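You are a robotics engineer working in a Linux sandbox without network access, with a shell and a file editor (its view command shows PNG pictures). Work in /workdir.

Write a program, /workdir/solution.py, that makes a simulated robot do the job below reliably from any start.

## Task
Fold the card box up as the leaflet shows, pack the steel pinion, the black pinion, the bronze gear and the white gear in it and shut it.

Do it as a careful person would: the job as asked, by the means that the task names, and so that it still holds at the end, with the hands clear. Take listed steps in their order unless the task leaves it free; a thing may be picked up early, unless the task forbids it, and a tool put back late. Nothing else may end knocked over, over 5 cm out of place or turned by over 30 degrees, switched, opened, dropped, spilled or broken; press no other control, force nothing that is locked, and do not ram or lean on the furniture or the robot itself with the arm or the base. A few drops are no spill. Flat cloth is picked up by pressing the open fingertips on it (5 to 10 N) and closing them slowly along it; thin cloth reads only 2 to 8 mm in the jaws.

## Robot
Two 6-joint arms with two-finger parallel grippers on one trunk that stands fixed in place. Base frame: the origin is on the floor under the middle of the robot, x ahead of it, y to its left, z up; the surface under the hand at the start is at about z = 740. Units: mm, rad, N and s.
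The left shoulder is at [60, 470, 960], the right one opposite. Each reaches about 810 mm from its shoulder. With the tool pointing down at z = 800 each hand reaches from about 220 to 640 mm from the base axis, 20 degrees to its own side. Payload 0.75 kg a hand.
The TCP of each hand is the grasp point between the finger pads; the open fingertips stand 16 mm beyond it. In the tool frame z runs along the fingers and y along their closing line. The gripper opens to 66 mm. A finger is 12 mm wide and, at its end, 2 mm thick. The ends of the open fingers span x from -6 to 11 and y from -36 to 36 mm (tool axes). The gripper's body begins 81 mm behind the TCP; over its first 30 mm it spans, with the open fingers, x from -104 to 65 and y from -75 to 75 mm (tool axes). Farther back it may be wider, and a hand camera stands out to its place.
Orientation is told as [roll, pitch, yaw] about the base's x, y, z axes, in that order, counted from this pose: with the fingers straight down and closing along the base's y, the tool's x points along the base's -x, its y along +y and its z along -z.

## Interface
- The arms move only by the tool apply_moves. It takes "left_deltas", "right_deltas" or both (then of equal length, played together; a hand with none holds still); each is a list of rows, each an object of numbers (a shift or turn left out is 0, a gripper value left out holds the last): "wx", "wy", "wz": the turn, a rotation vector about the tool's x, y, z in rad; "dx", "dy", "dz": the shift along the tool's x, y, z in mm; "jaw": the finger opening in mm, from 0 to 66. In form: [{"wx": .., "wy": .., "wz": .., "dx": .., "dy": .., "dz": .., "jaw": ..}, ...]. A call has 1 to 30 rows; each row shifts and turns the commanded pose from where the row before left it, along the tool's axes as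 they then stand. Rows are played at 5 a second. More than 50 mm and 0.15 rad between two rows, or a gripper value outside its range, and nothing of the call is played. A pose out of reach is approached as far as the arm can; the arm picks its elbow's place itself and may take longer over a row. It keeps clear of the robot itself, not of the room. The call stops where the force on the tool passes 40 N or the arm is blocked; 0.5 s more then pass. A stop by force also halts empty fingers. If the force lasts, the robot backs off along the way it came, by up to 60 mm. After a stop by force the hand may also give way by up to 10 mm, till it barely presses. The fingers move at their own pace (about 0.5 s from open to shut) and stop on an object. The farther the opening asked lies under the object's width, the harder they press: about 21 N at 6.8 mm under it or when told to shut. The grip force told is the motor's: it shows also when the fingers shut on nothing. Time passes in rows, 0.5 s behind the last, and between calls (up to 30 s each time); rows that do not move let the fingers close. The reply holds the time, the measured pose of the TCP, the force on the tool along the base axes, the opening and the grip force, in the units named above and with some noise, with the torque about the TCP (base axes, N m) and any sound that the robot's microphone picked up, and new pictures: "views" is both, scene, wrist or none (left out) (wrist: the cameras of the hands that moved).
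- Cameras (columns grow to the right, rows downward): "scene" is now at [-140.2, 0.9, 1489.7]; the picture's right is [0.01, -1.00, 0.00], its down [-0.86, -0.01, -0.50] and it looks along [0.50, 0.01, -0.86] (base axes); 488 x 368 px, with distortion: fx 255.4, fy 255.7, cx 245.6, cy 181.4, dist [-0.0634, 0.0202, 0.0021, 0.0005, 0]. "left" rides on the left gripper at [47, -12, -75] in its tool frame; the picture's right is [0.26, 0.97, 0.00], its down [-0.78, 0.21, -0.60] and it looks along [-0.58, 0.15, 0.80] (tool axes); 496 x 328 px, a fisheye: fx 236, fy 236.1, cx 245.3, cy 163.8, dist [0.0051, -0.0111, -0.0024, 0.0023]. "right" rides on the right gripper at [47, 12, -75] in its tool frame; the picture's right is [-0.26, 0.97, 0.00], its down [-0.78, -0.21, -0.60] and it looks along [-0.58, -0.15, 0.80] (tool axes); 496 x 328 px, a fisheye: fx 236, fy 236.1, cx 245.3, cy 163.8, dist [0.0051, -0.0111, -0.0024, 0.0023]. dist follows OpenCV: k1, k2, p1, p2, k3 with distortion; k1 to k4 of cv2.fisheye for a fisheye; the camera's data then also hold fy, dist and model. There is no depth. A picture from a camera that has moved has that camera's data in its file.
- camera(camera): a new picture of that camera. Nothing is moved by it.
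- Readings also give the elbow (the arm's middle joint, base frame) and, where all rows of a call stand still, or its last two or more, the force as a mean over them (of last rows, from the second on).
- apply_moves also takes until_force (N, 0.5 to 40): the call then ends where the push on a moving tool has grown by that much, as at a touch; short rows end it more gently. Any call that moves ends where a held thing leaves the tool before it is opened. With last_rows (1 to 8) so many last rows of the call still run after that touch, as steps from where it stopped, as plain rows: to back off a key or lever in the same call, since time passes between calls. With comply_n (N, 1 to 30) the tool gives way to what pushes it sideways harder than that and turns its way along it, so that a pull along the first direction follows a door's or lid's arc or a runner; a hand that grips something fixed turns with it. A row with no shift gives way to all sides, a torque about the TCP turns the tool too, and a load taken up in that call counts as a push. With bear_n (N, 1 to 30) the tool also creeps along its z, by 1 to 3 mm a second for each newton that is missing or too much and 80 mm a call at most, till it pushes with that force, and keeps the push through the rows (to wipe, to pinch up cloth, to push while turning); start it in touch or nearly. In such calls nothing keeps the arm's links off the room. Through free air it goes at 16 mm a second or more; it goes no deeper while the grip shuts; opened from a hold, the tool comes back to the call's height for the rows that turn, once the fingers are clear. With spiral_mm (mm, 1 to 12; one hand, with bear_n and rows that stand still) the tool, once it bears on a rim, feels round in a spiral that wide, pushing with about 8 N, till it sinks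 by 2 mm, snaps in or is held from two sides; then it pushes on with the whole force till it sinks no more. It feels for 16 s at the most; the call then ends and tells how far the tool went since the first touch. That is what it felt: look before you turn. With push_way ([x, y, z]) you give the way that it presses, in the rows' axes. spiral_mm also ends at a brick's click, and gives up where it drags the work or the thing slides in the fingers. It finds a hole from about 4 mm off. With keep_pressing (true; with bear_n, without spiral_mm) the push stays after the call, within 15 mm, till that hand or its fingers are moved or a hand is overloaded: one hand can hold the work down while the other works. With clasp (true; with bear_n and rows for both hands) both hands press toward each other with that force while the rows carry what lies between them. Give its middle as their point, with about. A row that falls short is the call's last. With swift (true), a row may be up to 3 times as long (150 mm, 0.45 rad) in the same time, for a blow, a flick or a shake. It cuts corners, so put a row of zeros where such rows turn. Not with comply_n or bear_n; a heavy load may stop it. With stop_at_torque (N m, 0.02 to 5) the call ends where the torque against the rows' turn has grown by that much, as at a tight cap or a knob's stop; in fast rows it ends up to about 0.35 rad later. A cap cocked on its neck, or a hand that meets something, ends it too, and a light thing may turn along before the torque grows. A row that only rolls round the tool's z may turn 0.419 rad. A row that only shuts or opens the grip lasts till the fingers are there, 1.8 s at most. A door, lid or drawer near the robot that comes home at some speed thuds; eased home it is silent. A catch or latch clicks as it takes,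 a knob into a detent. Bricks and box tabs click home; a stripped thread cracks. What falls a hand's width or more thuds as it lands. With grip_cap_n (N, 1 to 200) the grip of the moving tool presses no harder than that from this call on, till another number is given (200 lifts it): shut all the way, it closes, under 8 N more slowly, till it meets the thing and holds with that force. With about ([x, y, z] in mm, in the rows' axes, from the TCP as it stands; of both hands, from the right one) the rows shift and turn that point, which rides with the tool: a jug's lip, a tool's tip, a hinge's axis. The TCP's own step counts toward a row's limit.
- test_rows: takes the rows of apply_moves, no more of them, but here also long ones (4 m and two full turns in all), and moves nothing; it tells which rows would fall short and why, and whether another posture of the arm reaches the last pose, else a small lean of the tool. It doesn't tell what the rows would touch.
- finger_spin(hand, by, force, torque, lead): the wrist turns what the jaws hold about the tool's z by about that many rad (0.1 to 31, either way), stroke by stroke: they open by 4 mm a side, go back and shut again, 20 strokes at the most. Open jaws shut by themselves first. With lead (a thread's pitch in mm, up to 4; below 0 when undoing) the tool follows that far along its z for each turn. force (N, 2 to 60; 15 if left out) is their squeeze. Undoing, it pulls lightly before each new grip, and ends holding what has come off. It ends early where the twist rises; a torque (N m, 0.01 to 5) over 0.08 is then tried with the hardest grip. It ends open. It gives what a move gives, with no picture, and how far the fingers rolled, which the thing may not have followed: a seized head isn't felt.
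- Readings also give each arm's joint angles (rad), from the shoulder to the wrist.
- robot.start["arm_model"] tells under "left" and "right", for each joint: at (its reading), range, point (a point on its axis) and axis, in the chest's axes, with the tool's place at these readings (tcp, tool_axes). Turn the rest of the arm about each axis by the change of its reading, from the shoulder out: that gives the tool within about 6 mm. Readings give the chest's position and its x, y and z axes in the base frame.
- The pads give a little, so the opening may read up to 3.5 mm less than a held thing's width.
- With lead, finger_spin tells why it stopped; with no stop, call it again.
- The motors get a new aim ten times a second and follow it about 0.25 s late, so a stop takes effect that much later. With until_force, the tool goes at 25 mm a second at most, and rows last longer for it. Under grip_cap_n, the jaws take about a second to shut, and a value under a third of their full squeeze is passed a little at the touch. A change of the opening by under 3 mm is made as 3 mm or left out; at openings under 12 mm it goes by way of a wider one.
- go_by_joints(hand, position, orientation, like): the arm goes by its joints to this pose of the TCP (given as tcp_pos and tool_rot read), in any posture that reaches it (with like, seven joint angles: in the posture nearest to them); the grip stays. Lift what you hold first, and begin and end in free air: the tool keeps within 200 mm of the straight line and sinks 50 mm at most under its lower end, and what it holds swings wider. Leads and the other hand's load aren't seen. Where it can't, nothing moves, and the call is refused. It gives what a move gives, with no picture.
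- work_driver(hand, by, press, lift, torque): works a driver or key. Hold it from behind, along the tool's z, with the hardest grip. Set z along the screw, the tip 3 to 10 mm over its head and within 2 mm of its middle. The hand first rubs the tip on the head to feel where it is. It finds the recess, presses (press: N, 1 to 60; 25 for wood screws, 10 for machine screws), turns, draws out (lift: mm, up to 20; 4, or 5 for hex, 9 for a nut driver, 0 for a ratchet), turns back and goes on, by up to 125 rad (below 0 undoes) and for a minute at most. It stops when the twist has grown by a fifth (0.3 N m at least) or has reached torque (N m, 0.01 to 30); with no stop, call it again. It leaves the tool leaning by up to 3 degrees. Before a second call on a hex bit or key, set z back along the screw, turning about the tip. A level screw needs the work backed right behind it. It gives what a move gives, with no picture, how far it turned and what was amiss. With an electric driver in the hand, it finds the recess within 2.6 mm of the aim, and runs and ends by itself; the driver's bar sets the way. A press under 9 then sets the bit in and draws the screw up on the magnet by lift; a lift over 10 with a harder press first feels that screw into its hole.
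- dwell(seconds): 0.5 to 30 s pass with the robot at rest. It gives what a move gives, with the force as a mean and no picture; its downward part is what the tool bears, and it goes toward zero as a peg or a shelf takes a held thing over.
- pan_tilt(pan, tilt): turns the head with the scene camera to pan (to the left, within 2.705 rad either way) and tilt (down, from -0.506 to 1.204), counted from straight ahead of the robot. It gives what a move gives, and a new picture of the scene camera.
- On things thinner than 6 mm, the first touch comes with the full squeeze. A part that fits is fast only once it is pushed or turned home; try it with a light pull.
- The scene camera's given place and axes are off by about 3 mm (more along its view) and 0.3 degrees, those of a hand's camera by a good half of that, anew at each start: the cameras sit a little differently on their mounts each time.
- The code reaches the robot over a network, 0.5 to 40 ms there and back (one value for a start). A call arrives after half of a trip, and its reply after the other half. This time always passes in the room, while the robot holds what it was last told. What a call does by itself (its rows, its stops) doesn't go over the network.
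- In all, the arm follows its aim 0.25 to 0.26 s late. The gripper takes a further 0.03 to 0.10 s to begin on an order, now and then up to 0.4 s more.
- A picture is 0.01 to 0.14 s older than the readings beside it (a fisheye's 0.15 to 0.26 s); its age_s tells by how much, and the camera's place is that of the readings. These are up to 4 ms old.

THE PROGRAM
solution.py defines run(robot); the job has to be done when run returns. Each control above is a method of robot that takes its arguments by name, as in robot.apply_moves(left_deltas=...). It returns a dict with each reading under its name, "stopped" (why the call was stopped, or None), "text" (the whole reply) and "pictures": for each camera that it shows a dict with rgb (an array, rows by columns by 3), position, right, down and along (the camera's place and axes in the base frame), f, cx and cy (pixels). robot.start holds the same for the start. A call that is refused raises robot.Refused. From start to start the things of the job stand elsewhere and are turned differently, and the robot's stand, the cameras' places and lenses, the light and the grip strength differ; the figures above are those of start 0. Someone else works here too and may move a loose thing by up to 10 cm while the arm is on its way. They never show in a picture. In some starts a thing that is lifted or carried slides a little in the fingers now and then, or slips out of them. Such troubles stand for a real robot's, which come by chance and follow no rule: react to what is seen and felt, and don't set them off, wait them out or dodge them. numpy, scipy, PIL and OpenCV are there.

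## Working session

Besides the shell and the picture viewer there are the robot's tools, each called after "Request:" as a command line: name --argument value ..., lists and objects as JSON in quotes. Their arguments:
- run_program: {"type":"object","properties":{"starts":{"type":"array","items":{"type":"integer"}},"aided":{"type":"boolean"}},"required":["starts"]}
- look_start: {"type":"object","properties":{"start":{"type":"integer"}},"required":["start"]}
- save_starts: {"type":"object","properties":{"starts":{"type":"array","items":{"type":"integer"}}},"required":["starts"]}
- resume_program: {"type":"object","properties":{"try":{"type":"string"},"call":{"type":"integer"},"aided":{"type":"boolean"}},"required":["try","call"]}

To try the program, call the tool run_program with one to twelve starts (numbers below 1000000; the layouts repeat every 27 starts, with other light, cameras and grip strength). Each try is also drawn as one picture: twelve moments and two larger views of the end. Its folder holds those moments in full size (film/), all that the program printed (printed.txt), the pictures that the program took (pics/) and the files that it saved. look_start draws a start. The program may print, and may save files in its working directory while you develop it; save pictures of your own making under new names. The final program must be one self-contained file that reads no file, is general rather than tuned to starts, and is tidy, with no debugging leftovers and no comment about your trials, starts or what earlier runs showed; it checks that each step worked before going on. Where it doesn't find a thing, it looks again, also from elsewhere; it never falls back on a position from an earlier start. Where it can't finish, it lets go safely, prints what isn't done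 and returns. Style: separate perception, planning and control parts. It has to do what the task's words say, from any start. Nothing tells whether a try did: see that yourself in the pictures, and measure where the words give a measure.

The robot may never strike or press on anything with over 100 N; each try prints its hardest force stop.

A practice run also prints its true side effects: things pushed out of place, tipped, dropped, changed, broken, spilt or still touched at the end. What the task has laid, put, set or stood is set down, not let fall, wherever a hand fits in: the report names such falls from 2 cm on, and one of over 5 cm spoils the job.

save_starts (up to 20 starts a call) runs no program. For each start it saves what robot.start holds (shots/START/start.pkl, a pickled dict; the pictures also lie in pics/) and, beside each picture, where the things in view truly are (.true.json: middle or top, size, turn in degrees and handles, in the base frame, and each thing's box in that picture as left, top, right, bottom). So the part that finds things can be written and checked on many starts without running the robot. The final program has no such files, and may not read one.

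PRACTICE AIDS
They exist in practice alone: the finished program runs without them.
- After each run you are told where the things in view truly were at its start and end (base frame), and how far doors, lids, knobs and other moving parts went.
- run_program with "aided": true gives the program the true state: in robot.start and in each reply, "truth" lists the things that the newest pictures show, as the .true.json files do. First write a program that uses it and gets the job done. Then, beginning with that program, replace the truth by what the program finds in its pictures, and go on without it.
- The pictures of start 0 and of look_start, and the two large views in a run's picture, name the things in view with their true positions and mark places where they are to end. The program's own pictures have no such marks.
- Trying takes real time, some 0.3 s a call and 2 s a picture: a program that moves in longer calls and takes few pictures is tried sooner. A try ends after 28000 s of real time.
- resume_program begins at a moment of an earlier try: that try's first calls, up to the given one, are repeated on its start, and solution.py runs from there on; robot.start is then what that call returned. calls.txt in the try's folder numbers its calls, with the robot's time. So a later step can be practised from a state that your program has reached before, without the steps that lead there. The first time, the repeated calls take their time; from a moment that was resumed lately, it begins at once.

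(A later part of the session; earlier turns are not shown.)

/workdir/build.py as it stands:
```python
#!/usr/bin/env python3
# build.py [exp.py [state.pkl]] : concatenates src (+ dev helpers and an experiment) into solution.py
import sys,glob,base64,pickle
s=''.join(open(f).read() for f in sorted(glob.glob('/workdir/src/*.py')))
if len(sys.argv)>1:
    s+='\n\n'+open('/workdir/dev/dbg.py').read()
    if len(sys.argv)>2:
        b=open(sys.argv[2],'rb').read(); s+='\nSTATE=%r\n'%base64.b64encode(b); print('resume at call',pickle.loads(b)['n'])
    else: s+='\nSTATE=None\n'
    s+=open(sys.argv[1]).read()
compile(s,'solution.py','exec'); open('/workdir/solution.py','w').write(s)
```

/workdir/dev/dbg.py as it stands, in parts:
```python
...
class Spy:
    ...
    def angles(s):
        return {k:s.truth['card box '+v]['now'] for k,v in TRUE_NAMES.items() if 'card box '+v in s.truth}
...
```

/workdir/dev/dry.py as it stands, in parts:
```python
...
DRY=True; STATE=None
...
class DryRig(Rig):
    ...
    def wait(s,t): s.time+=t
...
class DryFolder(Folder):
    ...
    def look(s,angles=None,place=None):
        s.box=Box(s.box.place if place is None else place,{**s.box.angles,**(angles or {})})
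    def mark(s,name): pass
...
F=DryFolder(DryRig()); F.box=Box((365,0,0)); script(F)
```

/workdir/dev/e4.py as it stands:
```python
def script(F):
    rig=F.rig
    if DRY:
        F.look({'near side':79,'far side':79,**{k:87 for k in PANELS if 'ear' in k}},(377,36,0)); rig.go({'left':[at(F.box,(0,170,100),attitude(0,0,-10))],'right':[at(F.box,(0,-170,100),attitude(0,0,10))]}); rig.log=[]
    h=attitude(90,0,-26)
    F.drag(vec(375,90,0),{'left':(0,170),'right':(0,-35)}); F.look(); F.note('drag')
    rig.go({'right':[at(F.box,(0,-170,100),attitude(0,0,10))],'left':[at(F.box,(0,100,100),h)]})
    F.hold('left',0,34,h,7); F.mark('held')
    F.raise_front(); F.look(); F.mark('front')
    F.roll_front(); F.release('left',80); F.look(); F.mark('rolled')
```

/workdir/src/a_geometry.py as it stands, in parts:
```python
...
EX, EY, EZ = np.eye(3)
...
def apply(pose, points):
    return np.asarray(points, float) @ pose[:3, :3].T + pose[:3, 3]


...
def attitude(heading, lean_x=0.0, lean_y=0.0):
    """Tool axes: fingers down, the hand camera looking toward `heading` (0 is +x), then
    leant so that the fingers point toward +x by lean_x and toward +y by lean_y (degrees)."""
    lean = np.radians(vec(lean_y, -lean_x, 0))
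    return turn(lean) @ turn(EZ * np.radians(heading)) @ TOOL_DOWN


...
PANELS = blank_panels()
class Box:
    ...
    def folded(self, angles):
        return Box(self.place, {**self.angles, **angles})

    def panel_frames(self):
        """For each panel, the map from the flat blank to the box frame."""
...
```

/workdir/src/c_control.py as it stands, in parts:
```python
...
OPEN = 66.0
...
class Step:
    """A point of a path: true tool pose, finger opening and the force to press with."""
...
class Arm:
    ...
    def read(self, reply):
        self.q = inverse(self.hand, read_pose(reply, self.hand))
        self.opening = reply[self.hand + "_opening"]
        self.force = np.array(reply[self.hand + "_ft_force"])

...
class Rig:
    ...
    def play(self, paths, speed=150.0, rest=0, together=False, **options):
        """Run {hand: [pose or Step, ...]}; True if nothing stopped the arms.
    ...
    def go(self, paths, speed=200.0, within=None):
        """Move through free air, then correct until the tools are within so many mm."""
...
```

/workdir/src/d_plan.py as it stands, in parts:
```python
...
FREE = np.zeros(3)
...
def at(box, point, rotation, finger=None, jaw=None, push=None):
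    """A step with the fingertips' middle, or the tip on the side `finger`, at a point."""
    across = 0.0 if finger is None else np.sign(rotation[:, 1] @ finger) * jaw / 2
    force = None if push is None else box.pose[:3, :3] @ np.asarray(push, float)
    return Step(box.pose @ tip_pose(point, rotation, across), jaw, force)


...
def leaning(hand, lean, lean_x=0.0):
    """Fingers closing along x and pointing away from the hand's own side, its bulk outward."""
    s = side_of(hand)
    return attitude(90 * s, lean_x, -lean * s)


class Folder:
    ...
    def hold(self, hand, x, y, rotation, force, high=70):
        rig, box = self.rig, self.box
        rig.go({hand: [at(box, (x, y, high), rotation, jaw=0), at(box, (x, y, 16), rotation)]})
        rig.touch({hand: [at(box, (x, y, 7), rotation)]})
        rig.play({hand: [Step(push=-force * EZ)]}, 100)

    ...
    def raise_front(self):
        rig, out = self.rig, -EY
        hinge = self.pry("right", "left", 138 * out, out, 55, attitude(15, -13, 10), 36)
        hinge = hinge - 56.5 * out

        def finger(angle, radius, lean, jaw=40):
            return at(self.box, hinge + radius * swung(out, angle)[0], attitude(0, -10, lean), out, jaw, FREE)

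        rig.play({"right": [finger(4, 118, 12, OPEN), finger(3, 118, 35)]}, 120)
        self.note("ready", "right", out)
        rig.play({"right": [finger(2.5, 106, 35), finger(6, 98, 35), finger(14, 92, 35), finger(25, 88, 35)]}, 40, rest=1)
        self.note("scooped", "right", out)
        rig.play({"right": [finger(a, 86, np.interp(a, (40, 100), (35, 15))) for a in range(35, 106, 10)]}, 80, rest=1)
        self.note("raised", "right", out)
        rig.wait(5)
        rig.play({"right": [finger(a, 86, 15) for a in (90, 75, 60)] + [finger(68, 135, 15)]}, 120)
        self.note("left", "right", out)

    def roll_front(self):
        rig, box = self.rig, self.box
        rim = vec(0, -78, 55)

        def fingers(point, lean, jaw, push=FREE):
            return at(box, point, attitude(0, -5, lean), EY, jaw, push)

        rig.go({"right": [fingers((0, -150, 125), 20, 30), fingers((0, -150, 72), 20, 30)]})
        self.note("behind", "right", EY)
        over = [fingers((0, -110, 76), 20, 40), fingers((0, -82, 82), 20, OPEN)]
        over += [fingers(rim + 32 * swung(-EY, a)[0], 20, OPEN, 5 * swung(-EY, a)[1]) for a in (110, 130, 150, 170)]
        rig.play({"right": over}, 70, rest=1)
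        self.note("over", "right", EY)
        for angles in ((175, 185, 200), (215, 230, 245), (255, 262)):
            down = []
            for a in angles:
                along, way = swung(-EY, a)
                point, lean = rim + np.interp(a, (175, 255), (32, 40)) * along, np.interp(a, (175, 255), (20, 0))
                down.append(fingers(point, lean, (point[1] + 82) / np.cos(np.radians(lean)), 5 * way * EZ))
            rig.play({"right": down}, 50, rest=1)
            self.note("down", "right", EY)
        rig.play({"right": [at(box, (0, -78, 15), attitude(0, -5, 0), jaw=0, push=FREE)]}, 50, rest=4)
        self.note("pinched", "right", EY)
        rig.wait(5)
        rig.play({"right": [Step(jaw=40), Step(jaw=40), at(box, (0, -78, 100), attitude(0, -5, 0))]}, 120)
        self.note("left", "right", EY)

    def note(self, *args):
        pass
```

View /workdir/start0/pics/000_scene.png

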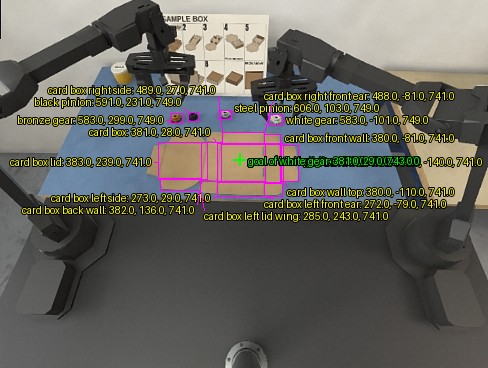

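```bash
cd /workdir && ls runs/035_start0 runs/035_start0/film runs/035_start0/pics | head -60; tail -5 runs/035_start0/printed.txt; python3 -c "
import pickle
s=pickle.load(open('runs/035_start0/state_ears.pkl','rb'))
for k,v in s['truth'].items(): print(v)
"; cat dev/design.py
```

```text
runs/035_start0:
calls.txt
film
film.png
pics
printed.txt
solution.py
state_ears.pkl
state_end.pkl

runs/035_start0/film:
00_11s.png
01_29s.png
02_56s.png
03_81s.png
04_98s.png
05_127s.png
06_148s.png
07_181s.png
08_210s.png
09_237s.png
10_283s.png
11_288s.png

runs/035_start0/pics:
101_scene.json
101_scene.png
106_scene.json
106_scene.png
126_scene.json
126_scene.png
142_scene.json
142_scene.png
145_scene.json
145_scene.png
150_scene.json
150_scene.png
167_scene.json
167_scene.png
181_scene.json
181_scene.png
184_scene.json
184_scene.png
185_scene.json
185_scene.png
186_left.json
186_left.png
187_right.json
187_right.png
#148 held L[66 43 33] e[ 7  2 -1] F[-11  13   1] j2 box(379,35,741|-0.5 t0) Fr=1 fS=82 nS=80 fB=149 nB=87 fF=86 nF=86
#150 left L[49 81 96] e[3 2 0] F[-0  1 -6] j24 box(377,36,741|0.7 t0) Fr=1 fS=80 nS=80 fB=87 nB=87 fF=86 nF=86
== state ears at call 154
#157 end  box(377,36,742|0.7 t0) ~fS=80 ~nS=80 fB=87 nB=87 fF=86 nF=86
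== state end at call 157
{'name': 'card box', 'centre': [377.0, 36.0, 742.0], 'size': [163.0, 163.0, 3.0], 'yaw': 1.0, 'tilt': 0, 'foot_top_z': [740.0, 743.0]}
{'name': 'steel pinion', 'centre': [606.0, 103.0, 749.0], 'size': [44.0, 44.0, 19.0], 'yaw': -39.0, 'tilt': 0, 'foot_top_z': [740.0, 759.0]}
{'name': 'card box inside', 'top': [377.0, 38.0, 743.0], 'size': [136.0, 126.0], 'yaw': 1.0}
{'name': 'black pinion', 'centre': [591.0, 231.0, 749.0], 'size': [39.0, 39.0, 19.0], 'yaw': 88.0, 'tilt': 0, 'foot_top_z': [740.0, 759.0]}
{'name': 'bronze gear', 'centre': [583.0, 299.0, 749.0], 'size': [47.0, 47.0, 19.0], 'yaw': -73.0, 'tilt': 0, 'foot_top_z': [740.0, 759.0]}
{'name': 'white gear', 'centre': [583.0, -101.0, 749.0], 'size': [49.0, 49.0, 19.0], 'yaw': 9.0, 'tilt': 0, 'foot_top_z': [740.0, 759.0]}
{'name': 'card box front wall', 'centre': [379.0, -72.0, 742.0], 'moves': 'turns', 'axis': [-1.0, -0.01, 0.0], 'pivot': [378.0, -46.0, 741.0], 'now': 0.9, 'shut_open': [90.0, 0.0]}
{'name': 'card box wall top', 'centre': [379.0, -102.0, 742.0], 'moves': 'turns', 'axis': [-1.0, -0.01, 0.0], 'pivot': [379.0, -99.0, 742.0], 'now': 0.0, 'shut_open': [90.0, 0.0]}
{'name': 'card box inner wall', 'centre': [379.0, -132.0, 743.0], 'handles': [[380.0, -150.0, 743.0]], 'moves': 'turns', 'axis': [-1.0, -0.01, 0.0], 'pivot': [379.0, -105.0, 742.0], 'now': -0.0, 'shut_open': [90.0, 0.0]}
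{'name': 'card box left front ear', 'centre': [321.0, -45.0, 773.0], 'handles': [[345.0, -46.0, 766.0]], 'moves': 'turns', 'axis': [-0.17, 0.0, 0.99], 'pivot': [292.0, -43.0, 768.0], 'now': 86.2, 'shut_open': [90.0, 0.0]}
{'name': 'card box left side', 'centre': [291.0, 35.0, 768.0], 'moves': 'turns', 'axis': [-0.01, 1.0, 0.0], 'pivot': [295.0, 35.0, 742.0], 'now': 80.4, 'shut_open': [90.0, 0.0]}
{'name': 'card box right front ear', 'centre': [436.0, -44.0, 773.0], 'handles': [[413.0, -46.0, 773.0]], 'moves': 'turns', 'axis': [-0.18, 0.0, -0.98], 'pivot': [465.0, -41.0, 768.0], 'now': 85.5, 'shut_open': [90.0, 0.0]}
{'name': 'card box lid', 'centre': [374.0, 247.0, 741.0], 'moves': 'turns', 'axis': [1.0, 0.01, 0.0], 'pivot': [375.0, 171.0, 741.0], 'now': 0.0, 'shut_open': [90.0, 0.0]}
{'name': 'card box back wall', 'centre': [375.0, 144.0, 741.0], 'moves': 'turns', 'axis': [1.0, 0.01, 0.0], 'pivot': [376.0, 118.0, 742.0], 'now': -0.0, 'shut_open': [90.0, 0.0]}
{'name': 'card box right side', 'centre': [463.0, 37.0, 768.0], 'moves': 'turns', 'axis': [0.01, -1.0, 0.0], 'pivot': [458.0, 37.0, 742.0], 'now': 79.5, 'shut_open': [90.0, 0.0]}
{'name': 'card box left lid wing', 'centre': [276.0, 249.0, 742.0], 'handles': [[260.0, 261.0, 742.0]], 'moves': 'turns', 'axis': [-0.01, 1.0, 0.0], 'pivot': [297.0, 246.0, 741.0], 'now': 0.2, 'shut_open': [90.0, 0.0]}
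{'name': 'card box left back ear', 'centre': [319.0, 115.0, 773.0], 'handles': [[343.0, 116.0, 766.0]], 'moves': 'turns', 'axis': [0.17, 0.0, -0.99], 'pivot': [290.0, 113.0, 768.0], 'now': 87.0, 'shut_open': [90.0, 0.0]}
{'name': 'card box right back ear', 'centre': [433.0, 116.0, 773.0], 'handles': [[410.0, 117.0, 773.0]], 'moves': 'turns', 'axis': [0.18, 0.0, 0.98], 'pivot': [462.0, 115.0, 768.0], 'now': 87.2, 'shut_open': [90.0, 0.0]}
{'name': 'card box right lid wing', 'centre': [471.0, 252.0, 742.0], 'handles': [[488.0, 265.0, 742.0]], 'moves': 'turns', 'axis': [0.01, -1.0, 0.0], 'pivot': [451.0, 248.0, 741.0], 'now': 0.2, 'shut_open': [90.0, 0.0]}
{'name': 'card box lid flap', 'centre': [372.0, 346.0, 742.0], 'handles': [[372.0, 361.0, 742.0]], 'moves': 'turns', 'axis': [1.0, 0.01, 0.0], 'pivot': [373.0, 324.0, 741.0], 'now': 0.3, 'shut_open': [90.0, 0.0]}
import sys,glob,pickle,functools
exec(''.join(open(f).read() for f in sorted(glob.glob('/workdir/src/*.py')))); exec(open('/workdir/dev/dbg.py').read())
from scipy.spatial import cKDTree
hand_cloud=functools.lru_cache(None)(hand_cloud)
@functools.lru_cache(None)
def tree(j): return cKDTree(hand_cloud(j))
def gap(A,ja,B,jb): return min(80,tree(ja).query(apply(np.linalg.inv(A)@B,hand_cloud(jb)[::2]),distance_upper_bound=80)[0].min())
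def stats(h,T,j):
    q=inverse(h,T); C=hand_cloud(j); P=apply(T,C)
    return dict(plate=np.maximum(P[:,0]-165,P[:,2]-845).min(),table=P[C[:,2]<-30,2].min()-740,reach=np.linalg.norm(T[:3,3]-200*T[:3,2]-shoulder(h)),q4=q[4],roll=max(abs(q[3]),abs(q[5])))
def boxgap(box,T,j,skip=(),zmax=-20):
    C=hand_cloud(j); P=apply(T,C[C[:,2]<=zmax]); Fr=box.panel_frames(); m=99
    for n,(_,_,_,o) in PANELS.items():
        if n in skip: continue
        L=apply(np.linalg.inv(box.pose@Fr[n]),P); o=np.array(o); lo,hi=np.r_[o.min(0),0],np.r_[o.max(0),CARD]
        m=min(m,np.linalg.norm(np.maximum(0,np.maximum(lo-L,L-hi)),axis=1).min())
    return m
def summary(moments):
    """moments: list of {hand:(T,jaw)}"""
    S=[stats(h,*m[h]) for m in moments for h in m if h in HANDS]
    o=dict(gap=min([gap(*m['left'],*m['right']) for m in moments if 'left' in m and 'right' in m]+[80]),plate=min(s['plate'] for s in S),table=min(s['table'] for s in S),reach=max(s['reach'] for s in S),q4=min(s['q4'] for s in S),q4max=max(s['q4'] for s in S),roll=max(s['roll'] for s in S))
    o['box']=min([boxgap(m['box'],*m[h]) for m in moments if 'box' in m for h in m if h in HANDS]+[40])
    o['score']=min((o['gap']-10)/20,(o['plate']-5)/15,(o['table']-15)/15,(590-o['reach'])/25,(o['q4']-0.25)/0.25,(2.1-o['q4max'])/0.15,(3.0-o['roll'])/0.3,(o['box']-3)/8)
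    return o
def show(o): return ' '.join('%s %.2f'%kv if abs(kv[1])<4 else '%s %.0f'%kv for kv in o.items())
def search(f,lo,hi,n=500,step=None,seed=0):
    rng=np.random.default_rng(seed); lo,hi=np.array(lo,float),np.array(hi,float); best=None
    for i in range(n):
        x=lo+(hi-lo)*rng.random(len(lo)) if i<n//3 else np.clip(best[0]+(hi-lo)*rng.normal(size=len(lo))*rng.choice([0.03,0.1,0.2])*(rng.random(len(lo))<0.5),lo,hi)
        o=summary(f(*x))
        if best is None or o['score']>best[1]['score']: best=(x,o)
    return best[0].round(),show(best[1])
```

View /workdir/runs/035_start0/film.png

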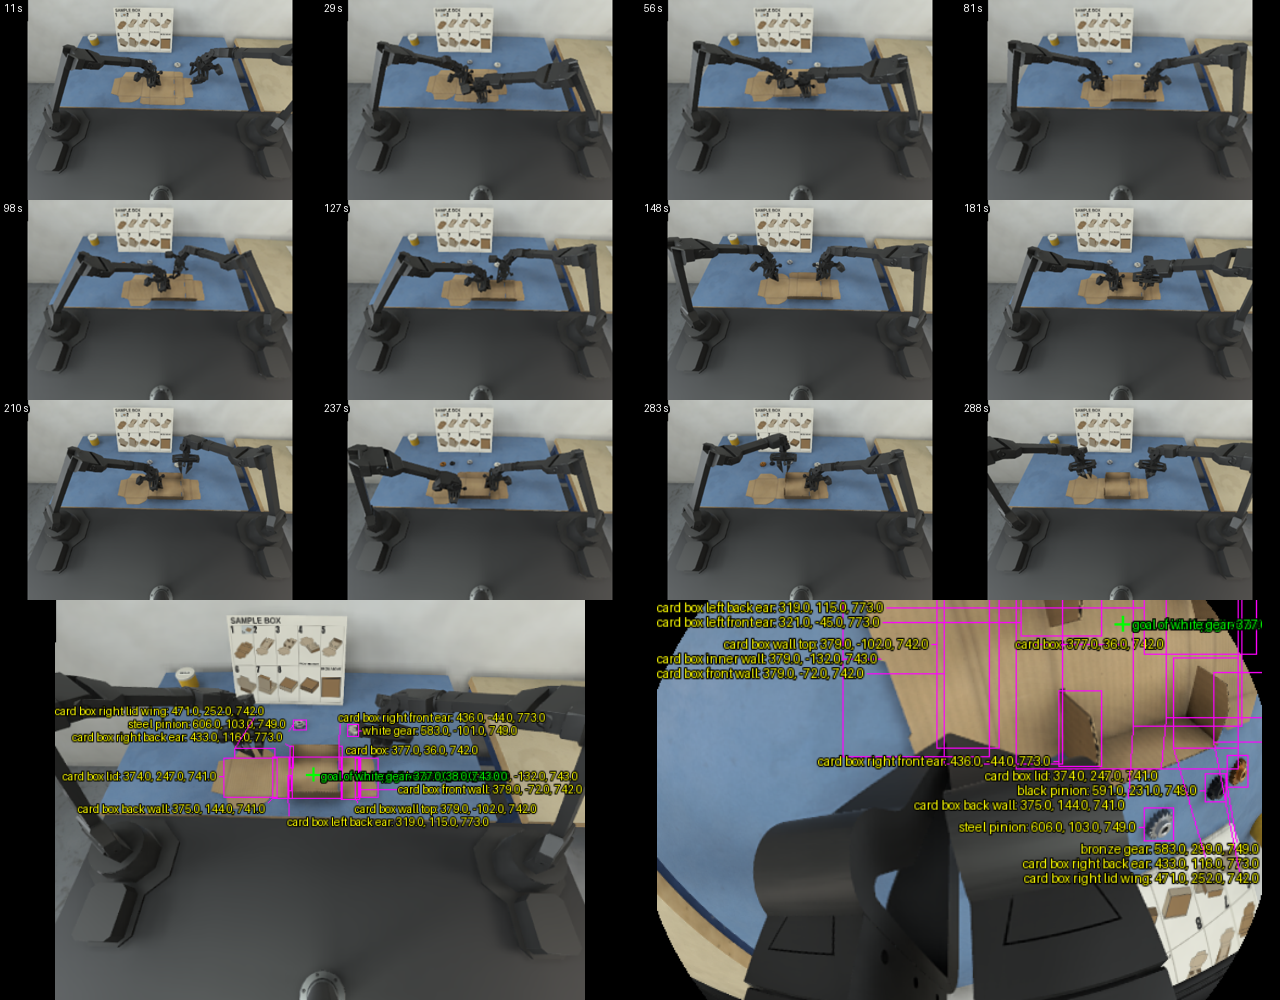

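```bash
cd /workdir && python3 dev/dry.py dev/e4.py; cat tmp/d3.py; ls tmp
```

```text
drag       t 10 hands 100 plate 131 table  41 reach 587 q4 0.8-1.3 roll 2.4 rbody:fF=0 ltip:Bk=2 rtip:floor=2 rtip:Fr=2 rtip:fF=4 ltip:Lid=2
touched    t 20 hands 100 plate 134 table  39 reach 581 q4 0.5-1.3 roll 2.3 lbody:fB=7 lbody:nB=2 ltip:floor=2 rtip:In=3
braced     t 23 hands 100 plate 134 table  39 reach 507 q4 0.5-1.0 roll 1.6 ltip:floor=2 lbody:fB=7 lbody:nB=1 rtip:In=2
lifted     t 36 hands 100 plate 134 table  39 reach 517 q4 0.5-1.1 roll 1.6 ltip:floor=2 lbody:fB=7 lbody:nB=1 rtip:In=3
dropped    t 45 hands 100 plate 134 table  39 reach 517 q4 0.5-1.1 roll 1.6 ltip:floor=2 lbody:fB=7 lbody:nB=1 rtip:In=6
ready      t 47 hands 100 plate 134 table  33 reach 503 q4 0.5-1.0 roll 1.6 ltip:floor=2 lbody:fB=7 lbody:nB=1
scooped    t 50 hands 100 plate 134 table  33 reach 458 q4 0.5-0.8 roll 1.6 ltip:floor=2 lbody:fB=7 lbody:nB=1 rtip:In=6
raised     t 53 hands  30 plate 134 table  39 reach 588 q4 0.5-1.4 roll 1.6 ltip:floor=2 lbody:fB=7 lbody:nB=1
left       t 60 hands  52 plate 134 table  39 reach 571 q4 0.5-1.3 roll 1.6 ltip:floor=2 lbody:fB=7 lbody:nB=1
behind     t 62 hands 100 plate 134 table  39 reach 509 q4 0.5-1.1 roll 1.6 ltip:floor=2 lbody:fB=7 lbody:nB=1
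over       t 64 hands  53 plate 134 table  39 reach 531 q4 0.5-1.0 roll 1.6 ltip:floor=2 lbody:fB=7 lbody:nB=1
down       t 66 hands  33 plate 134 table  39 reach 559 q4 0.5-1.1 roll 1.6 ltip:floor=2 lbody:fB=7 lbody:nB=1
down       t 68 hands   9 plate 134 table  39 reach 586 q4 0.5-1.4 roll 1.6 ltip:floor=2 lbody:fB=7 lbody:nB=1 rbody:fF=6
down       t 70 hands   9 plate 131 table  39 reach 592 q4 0.5-1.4 roll 1.6 ltip:floor=2 lbody:fB=7 lbody:nB=1 rbody:fF=3
pinched    t 71 hands  12 plate 133 table  39 reach 589 q4 0.5-1.4 roll 1.6 ltip:floor=2 lbody:fB=7 lbody:nB=1 rbody:fF=2
left       t 78 hands  12 plate 133 table  39 reach 596 q4 0.5-1.6 roll 1.6 ltip:floor=2 lbody:fB=7 lbody:nB=1 rbody:fF=2
exec(open('/workdir/dev/design.py').read())
def grip(b,s,e,sign,lean,side,a,high=30):
    out=s*EX; up,inw=swung(out,side); hinge=81.5*out+78.2*e*EY+1.5*EZ; a=np.radians(a); lean=np.radians(lean)
    along=e*EY*np.cos(a)+inw*np.sin(a); z=along*np.sin(lean)-up*np.cos(lean); x=(along*np.cos(lean)+up*np.sin(lean))*sign
    return at(b,hinge+high*up+45*along,np.array([x,np.cross(z,x),z]).T).pose
for s in (-1,1):
  for sign in (-1,1):
   for lean in (-8,0,8):
    for x,y in ((370,0),(370,-40),(385,-40)):
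        b=Box((x,y,0)); H=(at(b,(0,42,5),attitude(90,0,-26)).pose,0)
        M=[dict(left=H,right=(grip(b,s,-1,sign,lean,side,a,hi),j)) for side,a,hi,j in ((82,0,90,36),(82,0,30,36),(85,45,30,4),(85,90,30,4),(85,120,30,4),(85,146,30,4),(85,88,90,24))]
        o=summary(M)
        if o['score']>-0.3: print(s,sign,lean,x,y,show(o))
a.png
all0.png
all1.png
b.png
d1.py
d2.py
d3.py
fit1.pkl
fit1.py
fit2.py
fk.py
fr.py
fr2.py
fr3.py
geo.py
half.json
hand.py
poses.npy
rect.png
top.py
truth27.pkl
```

```bash
cd /workdir && python3 - <<'E'
s=open('src/d_plan.py').read()
s=s.replace("""            rig.play({"right": down}, 50, rest=1)
            self.note("down", "right", EY)
""","""            rig.play({"right": down}, 50, rest=1)
            self.note("down", "right", EY)
            if angles[0] == 175:
                rig.play({"left": [Step(push=FREE), at(box, (0, 10, 70), leaning("left", 26)),
                                   at(box, (0, 120, 100), leaning("left", 26))]})
""")
open('src/d_plan.py','w').write(s)
E
cat > dev/e4.py <<'E'
def script(F):
    rig=F.rig
    if DRY:
        F.look({'near side':79,'far side':79,**{k:87 for k in PANELS if 'ear' in k}},(377,36,0)); rig.go({'left':[at(F.box,(0,170,100),attitude(0,0,-10))],'right':[at(F.box,(0,-170,100),attitude(0,0,10))]}); rig.log=[]
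    h=attitude(90,0,-22)
    F.look()
    rig.go({'right':[at(F.box,(0,-170,100),attitude(0,0,10))],'left':[at(F.box,(0,100,100),h)]})
    F.hold('left',0,20,h,7); F.mark('held')
    F.raise_front(); F.look(); F.mark('front')
    F.roll_front(); F.look(); F.mark('rolled')
E
python3 dev/dry.py dev/e4.py && ./build.py dev/e4.py runs/035_start0/state_ears.pkl
```

```text
touched    t 12 hands 100 plate 135 table  41 reach 476 q4 0.6-1.1 roll 2.1 lbody:fB=8 lbody:nB=3 ltip:floor=2 rtip:In=3
braced     t 15 hands  89 plate 136 table  41 reach 472 q4 0.6-1.0 roll 2.0 ltip:floor=2 lbody:fB=10 lbody:nB=8 rtip:In=2
lifted     t 27 hands  85 plate 136 table  41 reach 482 q4 0.6-1.1 roll 2.0 ltip:floor=2 rtip:In=3
dropped    t 37 hands  85 plate 136 table  41 reach 482 q4 0.6-1.1 roll 2.0 ltip:floor=2 rtip:In=6
ready      t 39 hands  95 plate 136 table  33 reach 469 q4 0.6-1.0 roll 2.0 ltip:floor=2
scooped    t 42 hands 100 plate 136 table  33 reach 465 q4 0.6-0.8 roll 2.0 ltip:floor=2 rtip:In=6
raised     t 45 hands  10 plate 136 table  41 reach 548 q4 0.6-1.2 roll 2.0 ltip:floor=2
left       t 52 hands  32 plate 136 table  41 reach 532 q4 0.6-1.2 roll 2.0 ltip:floor=2
behind     t 53 hands 100 plate 136 table  41 reach 474 q4 0.6-1.1 roll 2.0 ltip:floor=2
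over       t 56 hands  32 plate 136 table  41 reach 492 q4 0.6-0.9 roll 2.0 ltip:floor=2
down       t 58 hands  16 plate 136 table  41 reach 519 q4 0.6-1.0 roll 2.0 ltip:floor=2
down       t 63 hands   7 plate 136 table  41 reach 544 q4 0.6-1.2 roll 2.0 ltip:floor=2 rbody:fF=6
down       t 64 hands 100 plate 136 table  60 reach 549 q4 0.7-1.2 roll 1.7 rbody:fF=3
pinched    t 66 hands 100 plate 136 table  60 reach 547 q4 0.7-1.2 roll 1.7 rbody:fF=2
left       t 72 hands 100 plate 136 table  60 reach 555 q4 0.7-1.4 roll 1.7 rbody:fF=2
resume at call 154
```

```bash
cd /workdir && sed -i 's/at(box, (0, 10, 70), leaning("left", 26))/at(box, (0, 45, 65), leaning("left", 26))/; s/np.interp(a, (40, 100), (35, 15))) for a in range(35, 106, 10)/np.interp(a, (40, 100), (35, 24))) for a in range(35, 106, 10)/; s/\[finger(a, 86, 15) for a in (90, 75, 60)\] + \[finger(68, 135, 15)\]/[finger(a, 86, 24) for a in (90, 75, 60)] + [finger(68, 135, 20)]/' src/d_plan.py && sed -i 's/attitude(90,0,-22)/attitude(90,0,-26)/' dev/e4.py && python3 dev/dry.py dev/e4.py && ./build.py dev/e4.py runs/035_start0/state_ears.pkl
```

```text
touched    t 12 hands 100 plate 136 table  39 reach 476 q4 0.5-1.1 roll 2.0 lbody:fB=7 lbody:nB=1 ltip:floor=2 rtip:In=3
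braced     t 15 hands  96 plate 136 table  39 reach 472 q4 0.5-1.0 roll 1.9 ltip:floor=2 lbody:fB=8 lbody:nB=3 rtip:In=2
lifted     t 27 hands  91 plate 136 table  39 reach 482 q4 0.5-1.1 roll 1.9 ltip:floor=2 lbody:fB=10 lbody:nB=8 rtip:In=3
dropped    t 37 hands  91 plate 136 table  39 reach 482 q4 0.5-1.1 roll 1.9 ltip:floor=2 lbody:fB=10 lbody:nB=8 rtip:In=6
ready      t 39 hands 100 plate 136 table  33 reach 469 q4 0.5-1.0 roll 1.9 ltip:floor=2 lbody:fB=10 lbody:nB=8
scooped    t 42 hands 100 plate 136 table  33 reach 455 q4 0.5-0.8 roll 1.9 ltip:floor=2 lbody:fB=10 lbody:nB=8 rtip:In=6
raised     t 44 hands  20 plate 136 table  39 reach 523 q4 0.5-1.0 roll 1.9 ltip:floor=2 lbody:fB=10 lbody:nB=8
left       t 51 hands  43 plate 136 table  39 reach 507 q4 0.5-1.1 roll 1.9 ltip:floor=2 lbody:fB=10 lbody:nB=8
behind     t 52 hands 100 plate 136 table  39 reach 468 q4 0.5-1.0 roll 1.9 ltip:floor=2 lbody:fB=10 lbody:nB=8
over       t 55 hands  39 plate 136 table  39 reach 492 q4 0.5-0.9 roll 1.9 ltip:floor=2 lbody:fB=10 lbody:nB=8
down       t 57 hands  21 plate 136 table  39 reach 519 q4 0.5-1.0 roll 1.9 ltip:floor=2 lbody:fB=10 lbody:nB=8
down       t 61 hands  21 plate 136 table  39 reach 544 q4 0.5-1.2 roll 1.9 ltip:floor=2 lbody:fB=10 lbody:nB=8 rbody:fF=6
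down       t 63 hands 100 plate 136 table  60 reach 549 q4 0.7-1.2 roll 1.7 rbody:fF=3
pinched    t 64 hands 100 plate 136 table  60 reach 547 q4 0.7-1.2 roll 1.7 rbody:fF=2
left       t 71 hands 100 plate 136 table  60 reach 555 q4 0.7-1.4 roll 1.7 rbody:fF=2
resume at call 154
```

Request:
resume_program --try "035_start0" --call 154 --aided true

```text
start 0: the program ran to its end; ended at 361 s after 50 calls; force stops 1, the hardest at 40 N; side effects: sb box inner is still touched; picture: runs/036_start0/film.png
truly, at the start (base frame, mm): card box middle [381.0, 28.0, 741.0], turned 0.0 degrees; steel pinion middle [606.0, 103.0, 749.0], turned -39.0 degrees; card box inside top [381.0, 29.0, 743.0], turned 0.0 degrees; black pinion middle [591.0, 231.0, 749.0], turned 88.0 degrees; bronze gear middle [583.0, 299.0, 749.0], turned -73.0 degrees; white gear middle [583.0, -101.0, 749.0], turned 9.0 degrees; card box front wall middle [380.0, -81.0, 741.0], turned to -0.0 degrees (shut 90.0, open 0.0); card box wall top middle [380.0, -110.0, 741.0], turned to -0.0 degrees (shut 90.0, open 0.0); card box inner wall middle [380.0, -140.0, 741.0], turned to -0.0 degrees (shut 90.0, open 0.0); card box left front ear middle [272.0, -79.0, 741.0], turned to -0.0 degrees (shut 90.0, open 0.0); card box left side middle [273.0, 29.0, 741.0], turned to -0.0 degrees (shut 90.0, open 0.0); card box right front ear middle [488.0, -81.0, 741.0], turned to -0.0 degrees (shut 90.0, open 0.0); card box lid middle [383.0, 239.0, 741.0], turned to 0.0 degrees (shut 90.0, open 0.0); card box back wall middle [382.0, 136.0, 741.0], turned to -0.0 degrees (shut 90.0, open 0.0); card box right side middle [489.0, 27.0, 741.0], turned to -0.0 degrees (shut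 90.0, open 0.0); card box left lid wing middle [285.0, 243.0, 741.0], turned to 0.0 degrees (shut 90.0, open 0.0)
truly, at the end (base frame, mm): card box middle [382.0, 62.0, 741.0], turned -1.0 degrees; steel pinion middle [606.0, 103.0, 749.0], turned -39.0 degrees; card box inside top [382.0, 64.0, 743.0], turned -1.0 degrees; black pinion middle [591.0, 231.0, 749.0], turned 88.0 degrees; bronze gear middle [583.0, 299.0, 749.0], turned -73.0 degrees; white gear middle [583.0, -101.0, 749.0], turned 9.0 degrees; card box inner wall middle [381.0, -35.0, 818.0], turned to 17.8 degrees (shut 90.0, open 0.0); card box wall top middle [381.0, -46.0, 791.0], turned to 34.5 degrees (shut 90.0, open 0.0); card box front wall middle [381.0, -33.0, 765.0], turned to 60.1 degrees (shut 90.0, open 0.0); card box right front ear middle [439.0, -18.0, 773.0], turned to 86.5 degrees (shut 90.0, open 0.0); card box left front ear middle [324.0, -17.0, 773.0], turned to 87.1 degrees (shut 90.0, open 0.0); card box left back ear middle [325.0, 143.0, 773.0], turned to 86.4 degrees (shut 90.0, open 0.0); card box right back ear middle [440.0, 142.0, 773.0], turned to 86.7 degrees (shut 90.0, open 0.0); card box back wall middle [383.0, 170.0, 741.0], turned to 0.0 degrees (shut 90.0, open 0.0); card box right side middle [468.0, 61.0, 768.0], turned to 79.3 degrees (shut 90.0, open 0.0); card box left side middle [296.0, 63.0, 768.0], turned to 79.9 degrees (shut 90.0, open 0.0)
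truly, parts that move: card box front wall turns from 90 (shut) to 0 (open) degrees: -0 at the start, -0 to 96.1 on the way, 60.1 at the end; card box wall top turns from 90 (shut) to 0 (open) degrees: -0 at the start, -0 to 60.8 on the way, 34.5 at the end; card box inner wall turns from 90 (shut) to 0 (open) degrees: -0 at the start, -0 to 35.5 on the way, 17.8 at the end; card box left front ear turns from 90 (shut) to 0 (open) degrees: -0 at the start, -1.4 to 148.3 on the way, 87.1 at the end; card box left side turns from 90 (shut) to 0 (open) degrees: -0 at the start, -0 to 84.5 on the way, 79.9 at the end; card box right front ear turns from 90 (shut) to 0 (open) degrees: -0 at the start, -1.3 to 147.4 on the way, 86.5 at the end; card box lid turns from 90 (shut) to 0 (open) degrees: 0 at the start, -0.2 to 0 on the way, -0 at the end; card box back wall turns from 90 (shut) to 0 (open) degrees: -0 at the start, -0.4 to 0.2 on the way, 0 at the end
== state held at call 159
#165 touched R[  -5 -202    3] e[0 0 0] F[ 1 -1 14] j66 box(377,36,741|0.9 t0) fS=80 nS=80 fB=87 nB=87 fF=86 ~nF=86
#167 braced R[  -6 -199    3] e[-1  1  0] F[13 -0  1] j66 box(377,29,741|0.7 t0) fS=79 nS=80 fB=87 nB=87 fF=86 ~nF=86
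#182 lifted R[  -8 -187   38] e[-3  1  1] F[ -1 -12  -2] j66 box(376,29,741|0.2 t0) Rim=16 In=26 fS=79 nS=80 fB=87 nB=87 fF=85 ~nF=86
#185 dropped R[ -13 -201    3] e[0 0 0] F[-0  0  4] j66 box(376,29,741|0.2 t0) Rim=5 In=16 fS=79 nS=80 fB=87 nB=87 fF=85 ~nF=86
#186 ready R[ -12 -202   12] e[-4 -2 -0] F[ 4  2 -0] j40 box(376,29,741|0.4 t0) Rim=5 In=16 fS=79 nS=80 fB=87 nB=87 fF=85 ~nF=86
#187 scooped R[ -10 -165   42] e[-1 -3 -2] F[-1 -3 -7] j40 box(376,29,741|0.4 t0) Fr=13 Rim=13 In=28 fS=79 nS=80 fB=87 nB=87 fF=85 ~nF=86
#188 raised R[ -9 -64  87] e[-1 -5 -3] F[-11 -14   2] j40 box(376,29,741|0.4 t0) Fr=93 Rim=13 In=27 fS=79 nS=80 fB=87 nB=87 fF=103 ~nF=86
#190 left R[ -10 -134  131] e[-2 -1 -0] F[-1  0 -6] j40 box(376,29,741|0.4 t0) Fr=52 Rim=6 In=17 fS=79 nS=79 fB=87 nB=87 fF=86 ~nF=86
== state front at call 191
#192 behind R[  -2 -152   73] e[-2 -2  1] F[2 2 5] j30 box(376,29,741|0.4 t0) Fr=52 Rim=6 In=17 fS=79 nS=79 fB=87 nB=87 fF=86 nF=87
#193 over R[ -4 -50  64] e[-3 -3  4] F[-12 -16  14] j65 box(376,29,741|0.4 t0) Fr=96 Rim=43 In=35 fS=77 nS=78 fB=87 nB=87 fF=127 nF=124
   [call 194] stopped in row 7 (right hand): the force on the tool passed its limit at 40 N (the readings are from after the stop); the commanded pose is now the measured one
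#194 down R[ -0 -48  64] e[0 0 0] F[8 6 6] j38 box(379,32,741|1.1 t0) Fr=96 Rim=48 In=32 fS=78 nS=79 fB=87 nB=87 fF=127 nF=124
#196 down R[  4 -41  63] e[ 4 21 43] F[-14 -11  28] j23 box(383,39,741|0.7 t0) Fr=95 Rim=48 In=32 fS=79 nS=79 fB=87 nB=87 fF=126 nF=124
#197 down R[  5 -47  63] e[ 5 25 47] F[ 2 11 24] j12 box(384,40,741|0.9 t0) Fr=95 Rim=53 In=27 fS=79 nS=79 fB=87 nB=87 fF=126 nF=126
#198 pinched R[  6 -54  62] e[ 6 24 47] F[ 6 16 24] j0 box(384,40,741|0.9 t0) Fr=94 Rim=58 In=22 fS=79 nS=80 fB=87 nB=86 fF=125 nF=125
#200 left R[  2 -61  97] e[ 1 -3 -3] F[-1 -0 -5] j40 box(382,62,741|-0.7 t0) Fr=60 Rim=34 In=18 fS=79 nS=80 fB=87 nB=86 fF=86 nF=87
== state rolled at call 201
#204 end  box(382,62,741|-0.7 t0) Fr=60 Rim=34 In=18 fS=79 nS=80 fB=87 nB=86 fF=86 nF=87
== state end at call 204
```

View /workdir/runs/036_start0/film.png

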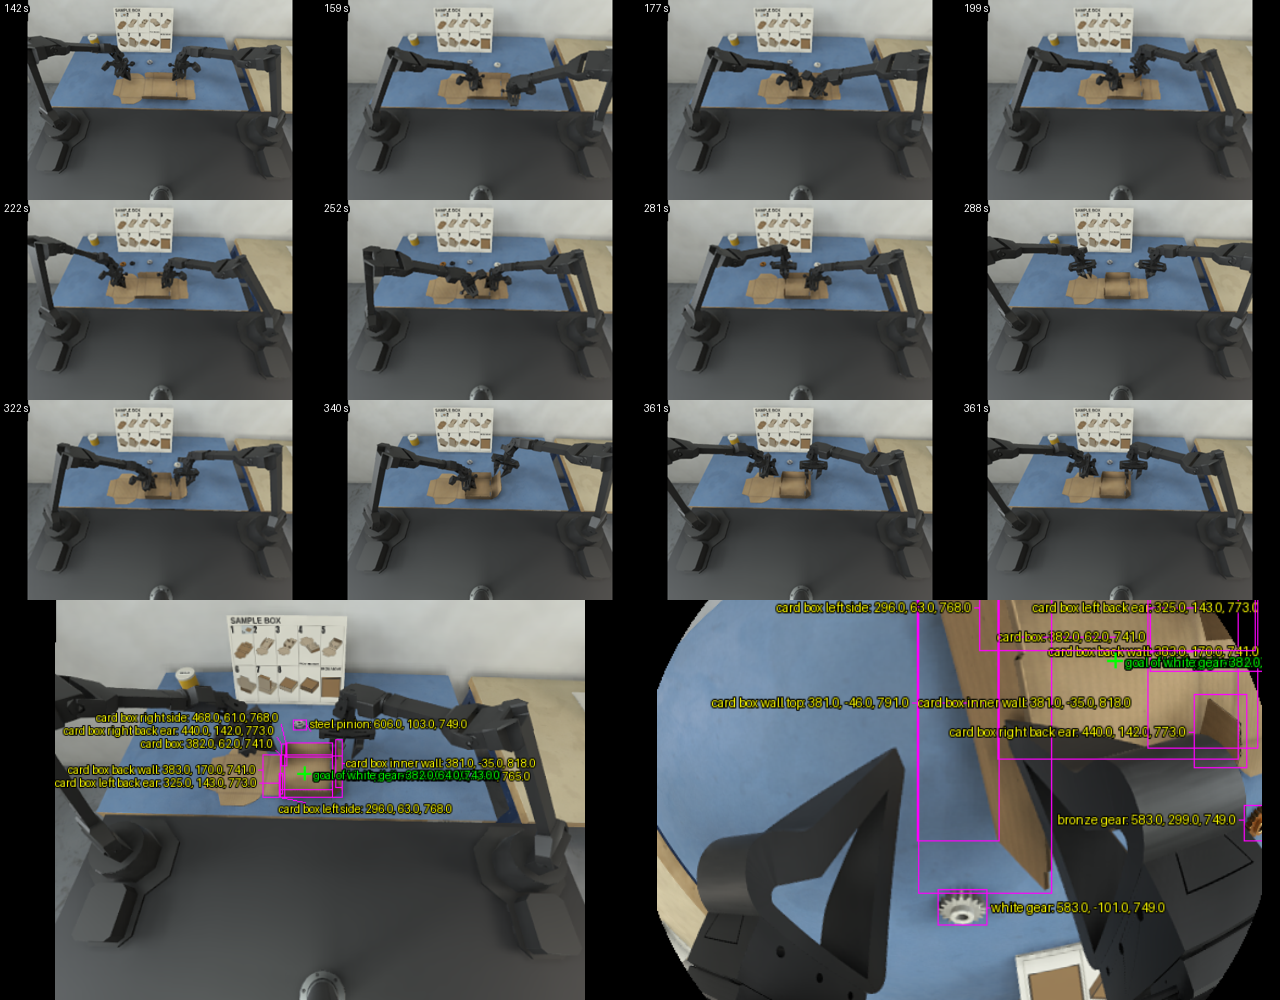

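```bash
cd /workdir && python3 - <<'E'
s=open('src/d_plan.py').read()
a=s.index("    def roll_front(self):"); b=s.index("    def note(self")
s=s[:a]+'''    def roll_front(self):
        rig, box = self.rig, self.box

        def fingers(front, bend, radius, lean, force, back=0.0):
            """The leading tip on the inner wall, the other finger behind the front wall."""
            wall = box.folded({"front": front, "rim": 0.55 * bend, "inner": 0.45 * bend}).panel_frames()["inner"]
            point = apply(wall, (0, -141.4 - radius, -back))
            rotation = attitude(0, -5, lean)
            behind = -87 - 45 * np.cos(np.radians(min(front, 90)))
            jaw = OPEN if bend < 110 else min(OPEN, (point[1] - behind) / np.cos(np.radians(lean)))
            return at(box, point, rotation, EY, jaw, force * wall[:3, 2])

        rig.go({"right": [fingers(45, 15, 90, 22, 0, 15), fingers(45, 15, 42, 22, 0, 15)]})
        self.note("behind", "right", EY)
        for poses in (((52, 23, 42, 22, 0), (70, 28, 42, 22, 3), (88, 32, 42, 24, 4), (95, 45, 42, 27, 6), (95, 58, 42, 28, 6)),
                      ((90, 72, 42, 28, 6), (82, 88, 42, 26, 6), (76, 102, 42, 24, 6)),
                      ((78, 115, 42, 22, 7), (81, 128, 42, 20, 7)),
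                      ((84, 140, 42, 14, 7), (86, 152, 42, 7, 7), (88, 164, 42, 2, 5))):
            rig.play({"right": [fingers(*pose) for pose in poses]}, 60, rest=1)
            self.note("rolled", "right", EY)
            if poses[0][1] == 115:
                rig.play({"left": [Step(push=FREE), at(box, (0, 45, 65), leaning("left", 26)),
                                   at(box, (0, 120, 100), leaning("left", 26))]})
        rig.play({"right": [at(box, (0, -78, 16), attitude(0, -5, 0), jaw=0, push=FREE)]}, 50, rest=4)
        self.note("pinched", "right", EY)
        rig.wait(5)
        rig.play({"right": [Step(jaw=40), Step(jaw=40), at(box, (0, -78, 100), attitude(0, -5, 0))]}, 120)
        self.note("left", "right", EY)

'''+s[b:]
open('src/d_plan.py','w').write(s)
E
cat > dev/e5.py <<'E'
def script(F):
    rig=F.rig
    if DRY:
        F.look({'near side':79,'far side':79,'front':52,'rim':6,'inner':17,**{k:87 for k in PANELS if 'ear' in k}},(377,29,0)); rig.go({'left':[at(F.box,(0,16,4),attitude(90,0,-26),jaw=0)],'right':[at(F.box,(-10,-134,131),attitude(0,-10,20))]}); rig.log=[]
    F.roll_front(); F.look(); F.mark('rolled')
E
python3 dev/dry.py dev/e5.py && ./build.py dev/e5.py runs/036_start0/state_front.pkl
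```

```text
behind     t  5 hands 100 plate 136 table  36 reach 456 q4 0.5-1.0 roll 1.9 ltip:floor=0 lbody:fB=7 lbody:nB=1
rolled     t  8 hands  40 plate 136 table  36 reach 476 q4 0.5-0.8 roll 1.9 ltip:floor=0 lbody:fB=7 lbody:nB=1 rtip:In=0 rbody:In=0
rolled     t  9 hands  42 plate 136 table  36 reach 476 q4 0.5-0.8 roll 1.9 ltip:floor=0 lbody:fB=7 lbody:nB=1 rtip:In=0 rbody:In=0 rtip:Fr=0 rtip:Rim=0
rolled     t 11 hands  42 plate 136 table  36 reach 491 q4 0.5-0.8 roll 1.9 ltip:floor=0 lbody:fB=7 lbody:nB=1 rtip:Fr=0 rtip:Rim=0 rbody:Rim=3 rtip:In=0 rbody:In=0 rbody:Fr=9
rolled     t 15 hands  43 plate 136 table  36 reach 538 q4 0.5-1.1 roll 1.9 ltip:floor=0 lbody:fB=7 lbody:nB=1 rtip:Fr=0 rbody:Fr=7 rtip:Rim=0 rbody:Rim=1 rtip:In=0 rbody:In=0
pinched    t 17 hands 100 plate 136 table  61 reach 541 q4 0.7-1.2 roll 1.8 rtip:Fr=0 rbody:Fr=10 rbody:Rim=7 rbody:In=2 rbody:fF=3
left       t 24 hands 100 plate 136 table  61 reach 550 q4 0.7-1.4 roll 1.8 rbody:In=0 rbody:fF=3 rtip:Fr=0 rbody:Fr=10 rtip:Rim=1 rbody:Rim=4 rtip:In=2
resume at call 191
```

Request:
resume_program --try "036_start0" --call 191 --aided true

```text
start 0: the program ran to its end; ended at 361 s after 13 calls; force stops 0; side effects: sb box front is still touched; sb box inner is still touched; picture: runs/037_start0/film.png
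truly, at the start (base frame, mm): card box middle [381.0, 28.0, 741.0], turned 0.0 degrees; steel pinion middle [606.0, 103.0, 749.0], turned -39.0 degrees; card box inside top [381.0, 29.0, 743.0], turned 0.0 degrees; black pinion middle [591.0, 231.0, 749.0], turned 88.0 degrees; bronze gear middle [583.0, 299.0, 749.0], turned -73.0 degrees; white gear middle [583.0, -101.0, 749.0], turned 9.0 degrees; card box front wall middle [380.0, -81.0, 741.0], turned to -0.0 degrees (shut 90.0, open 0.0); card box wall top middle [380.0, -110.0, 741.0], turned to -0.0 degrees (shut 90.0, open 0.0); card box inner wall middle [380.0, -140.0, 741.0], turned to -0.0 degrees (shut 90.0, open 0.0); card box left front ear middle [272.0, -79.0, 741.0], turned to -0.0 degrees (shut 90.0, open 0.0); card box left side middle [273.0, 29.0, 741.0], turned to -0.0 degrees (shut 90.0, open 0.0); card box right front ear middle [488.0, -81.0, 741.0], turned to -0.0 degrees (shut 90.0, open 0.0); card box lid middle [383.0, 239.0, 741.0], turned to 0.0 degrees (shut 90.0, open 0.0); card box back wall middle [382.0, 136.0, 741.0], turned to -0.0 degrees (shut 90.0, open 0.0); card box right side middle [489.0, 27.0, 741.0], turned to -0.0 degrees (shut 90.0, open 0.0); card box left lid wing middle [285.0, 243.0, 741.0], turned to 0.0 degrees (shut 90.0, open 0.0)
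truly, at the end (base frame, mm): card box middle [376.0, 12.0, 818.0], turned 0.0 degrees; steel pinion middle [606.0, 103.0, 749.0], turned -39.0 degrees; card box inside top [376.0, 14.0, 820.0], turned 0.0 degrees; black pinion middle [591.0, 231.0, 749.0], turned 88.0 degrees; bronze gear middle [583.0, 299.0, 749.0], turned -73.0 degrees; card box inner wall middle [378.0, -49.0, 860.0], turned to 100.6 degrees (shut 90.0, open 0.0); card box front wall middle [378.0, -70.0, 848.0], turned to 87.0 degrees (shut 90.0, open 0.0); card box wall top middle [379.0, -68.0, 877.0], turned to 38.4 degrees (shut 90.0, open 0.0); card box back wall middle [375.0, 120.0, 814.0], turned to -1.7 degrees (shut 90.0, open 0.0); card box left front ear middle [324.0, -66.0, 852.0], turned to 89.3 degrees (shut 90.0, open 0.0); card box lid middle [374.0, 223.0, 806.0], turned to -0.6 degrees (shut 90.0, open 0.0); card box left back ear middle [323.0, 93.0, 846.0], turned to 86.6 degrees (shut 90.0, open 0.0); card box right back ear middle [430.0, 93.0, 841.0], turned to 86.8 degrees (shut 90.0, open 0.0); card box right side middle [460.0, 13.0, 841.0], turned to 87.0 degrees (shut 90.0, open 0.0); card box left side middle [294.0, 13.0, 849.0], turned to 87.1 degrees (shut 90.0, open 0.0); card box left lid wing middle [277.0, 226.0, 811.0], turned to 0.2 degrees (shut 90.0, open 0.0)
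truly, parts that move: card box front wall turns from 90 (shut) to 0 (open) degrees: -0 at the start, -0 to 94.4 on the way, 87 at the end; card box wall top turns from 90 (shut) to 0 (open) degrees: -0 at the start, -0 to 59.4 on the way, 38.4 at the end; card box inner wall turns from 90 (shut) to 0 (open) degrees: -0 at the start, -0 to 120 on the way, 100.6 at the end; card box left front ear turns from 90 (shut) to 0 (open) degrees: -0 at the start, -0 to 116.6 on the way, 89.3 at the end; card box left side turns from 90 (shut) to 0 (open) degrees: -0 at the start, -0 to 87.8 on the way, 87.1 at the end; card box right front ear turns from 90 (shut) to 0 (open) degrees: -0 at the start, -0 to 113.1 on the way, 89.3 at the end; card box lid turns from 90 (shut) to 0 (open) degrees: 0 at the start, -0.6 to 0 on the way, -0.6 at the end; card box back wall turns from 90 (shut) to 0 (open) degrees: -0 at the start, -1.7 to 0.1 on the way, -1.7 at the end
#192 behind R[  -2 -161   75] e[-2 -2  3] F[-8 -6  3] j66 box(376,29,741|0.4 t0) Fr=52 Rim=6 In=17 fS=79 nS=79 fB=87 nB=87 fF=86 nF=87
#193 rolled R[ -3 -39  75] e[-3 -3 -5] F[ -8 -10   6] j66 box(376,29,741|0.4 t0) Fr=94 Rim=30 In=38 fS=78 nS=78 fB=87 nB=87 fF=113 nF=117
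#194 rolled R[ -3 -45  65] e[-3  3  4] F[-8 -6  9] j66 box(376,29,741|0.4 t0) Fr=87 Rim=21 In=72 fS=78 nS=78 fB=87 nB=87 fF=93 nF=93
#195 rolled R[ -3 -41  57] e[-2  6 19] F[-15 -11  21] j51 box(376,29,741|0.4 t0) Fr=92 Rim=18 In=81 fS=81 nS=80 fB=87 nB=87 fF=99 nF=98
#197 rolled R[  1 -60  29] e[ 1  2 13] F[-10 -10  17] j31 box(378,23,741|0.7 t0) Fr=89 Rim=34 In=111 fS=85 nS=85 fB=87 nB=87 fF=90 nF=90
#198 pinched R[  1 -76  27] e[ 1  2 11] F[-5 -7 13] j23 box(378,23,741|0.7 t0) Fr=90 Rim=40 In=116 fS=86 nS=86 fB=87 nB=87 fF=90 nF=90
#200 left R[ -2 -60  95] e[-2 -2 -5] F[-1 -1 -7] j40 box(376,12,818|0.2 t3) Fr=87 Rim=38 In=101 Bk=-2 fS=87 nS=87 fB=87 nB=87 fF=89 nF=89
== state rolled at call 201
#204 end  box(376,12,818|0.2 t3) Fr=87 Rim=38 In=101 Bk=-2 fS=87 nS=87 fB=87 nB=87 ~fF=89 nF=89
== state end at call 204
```

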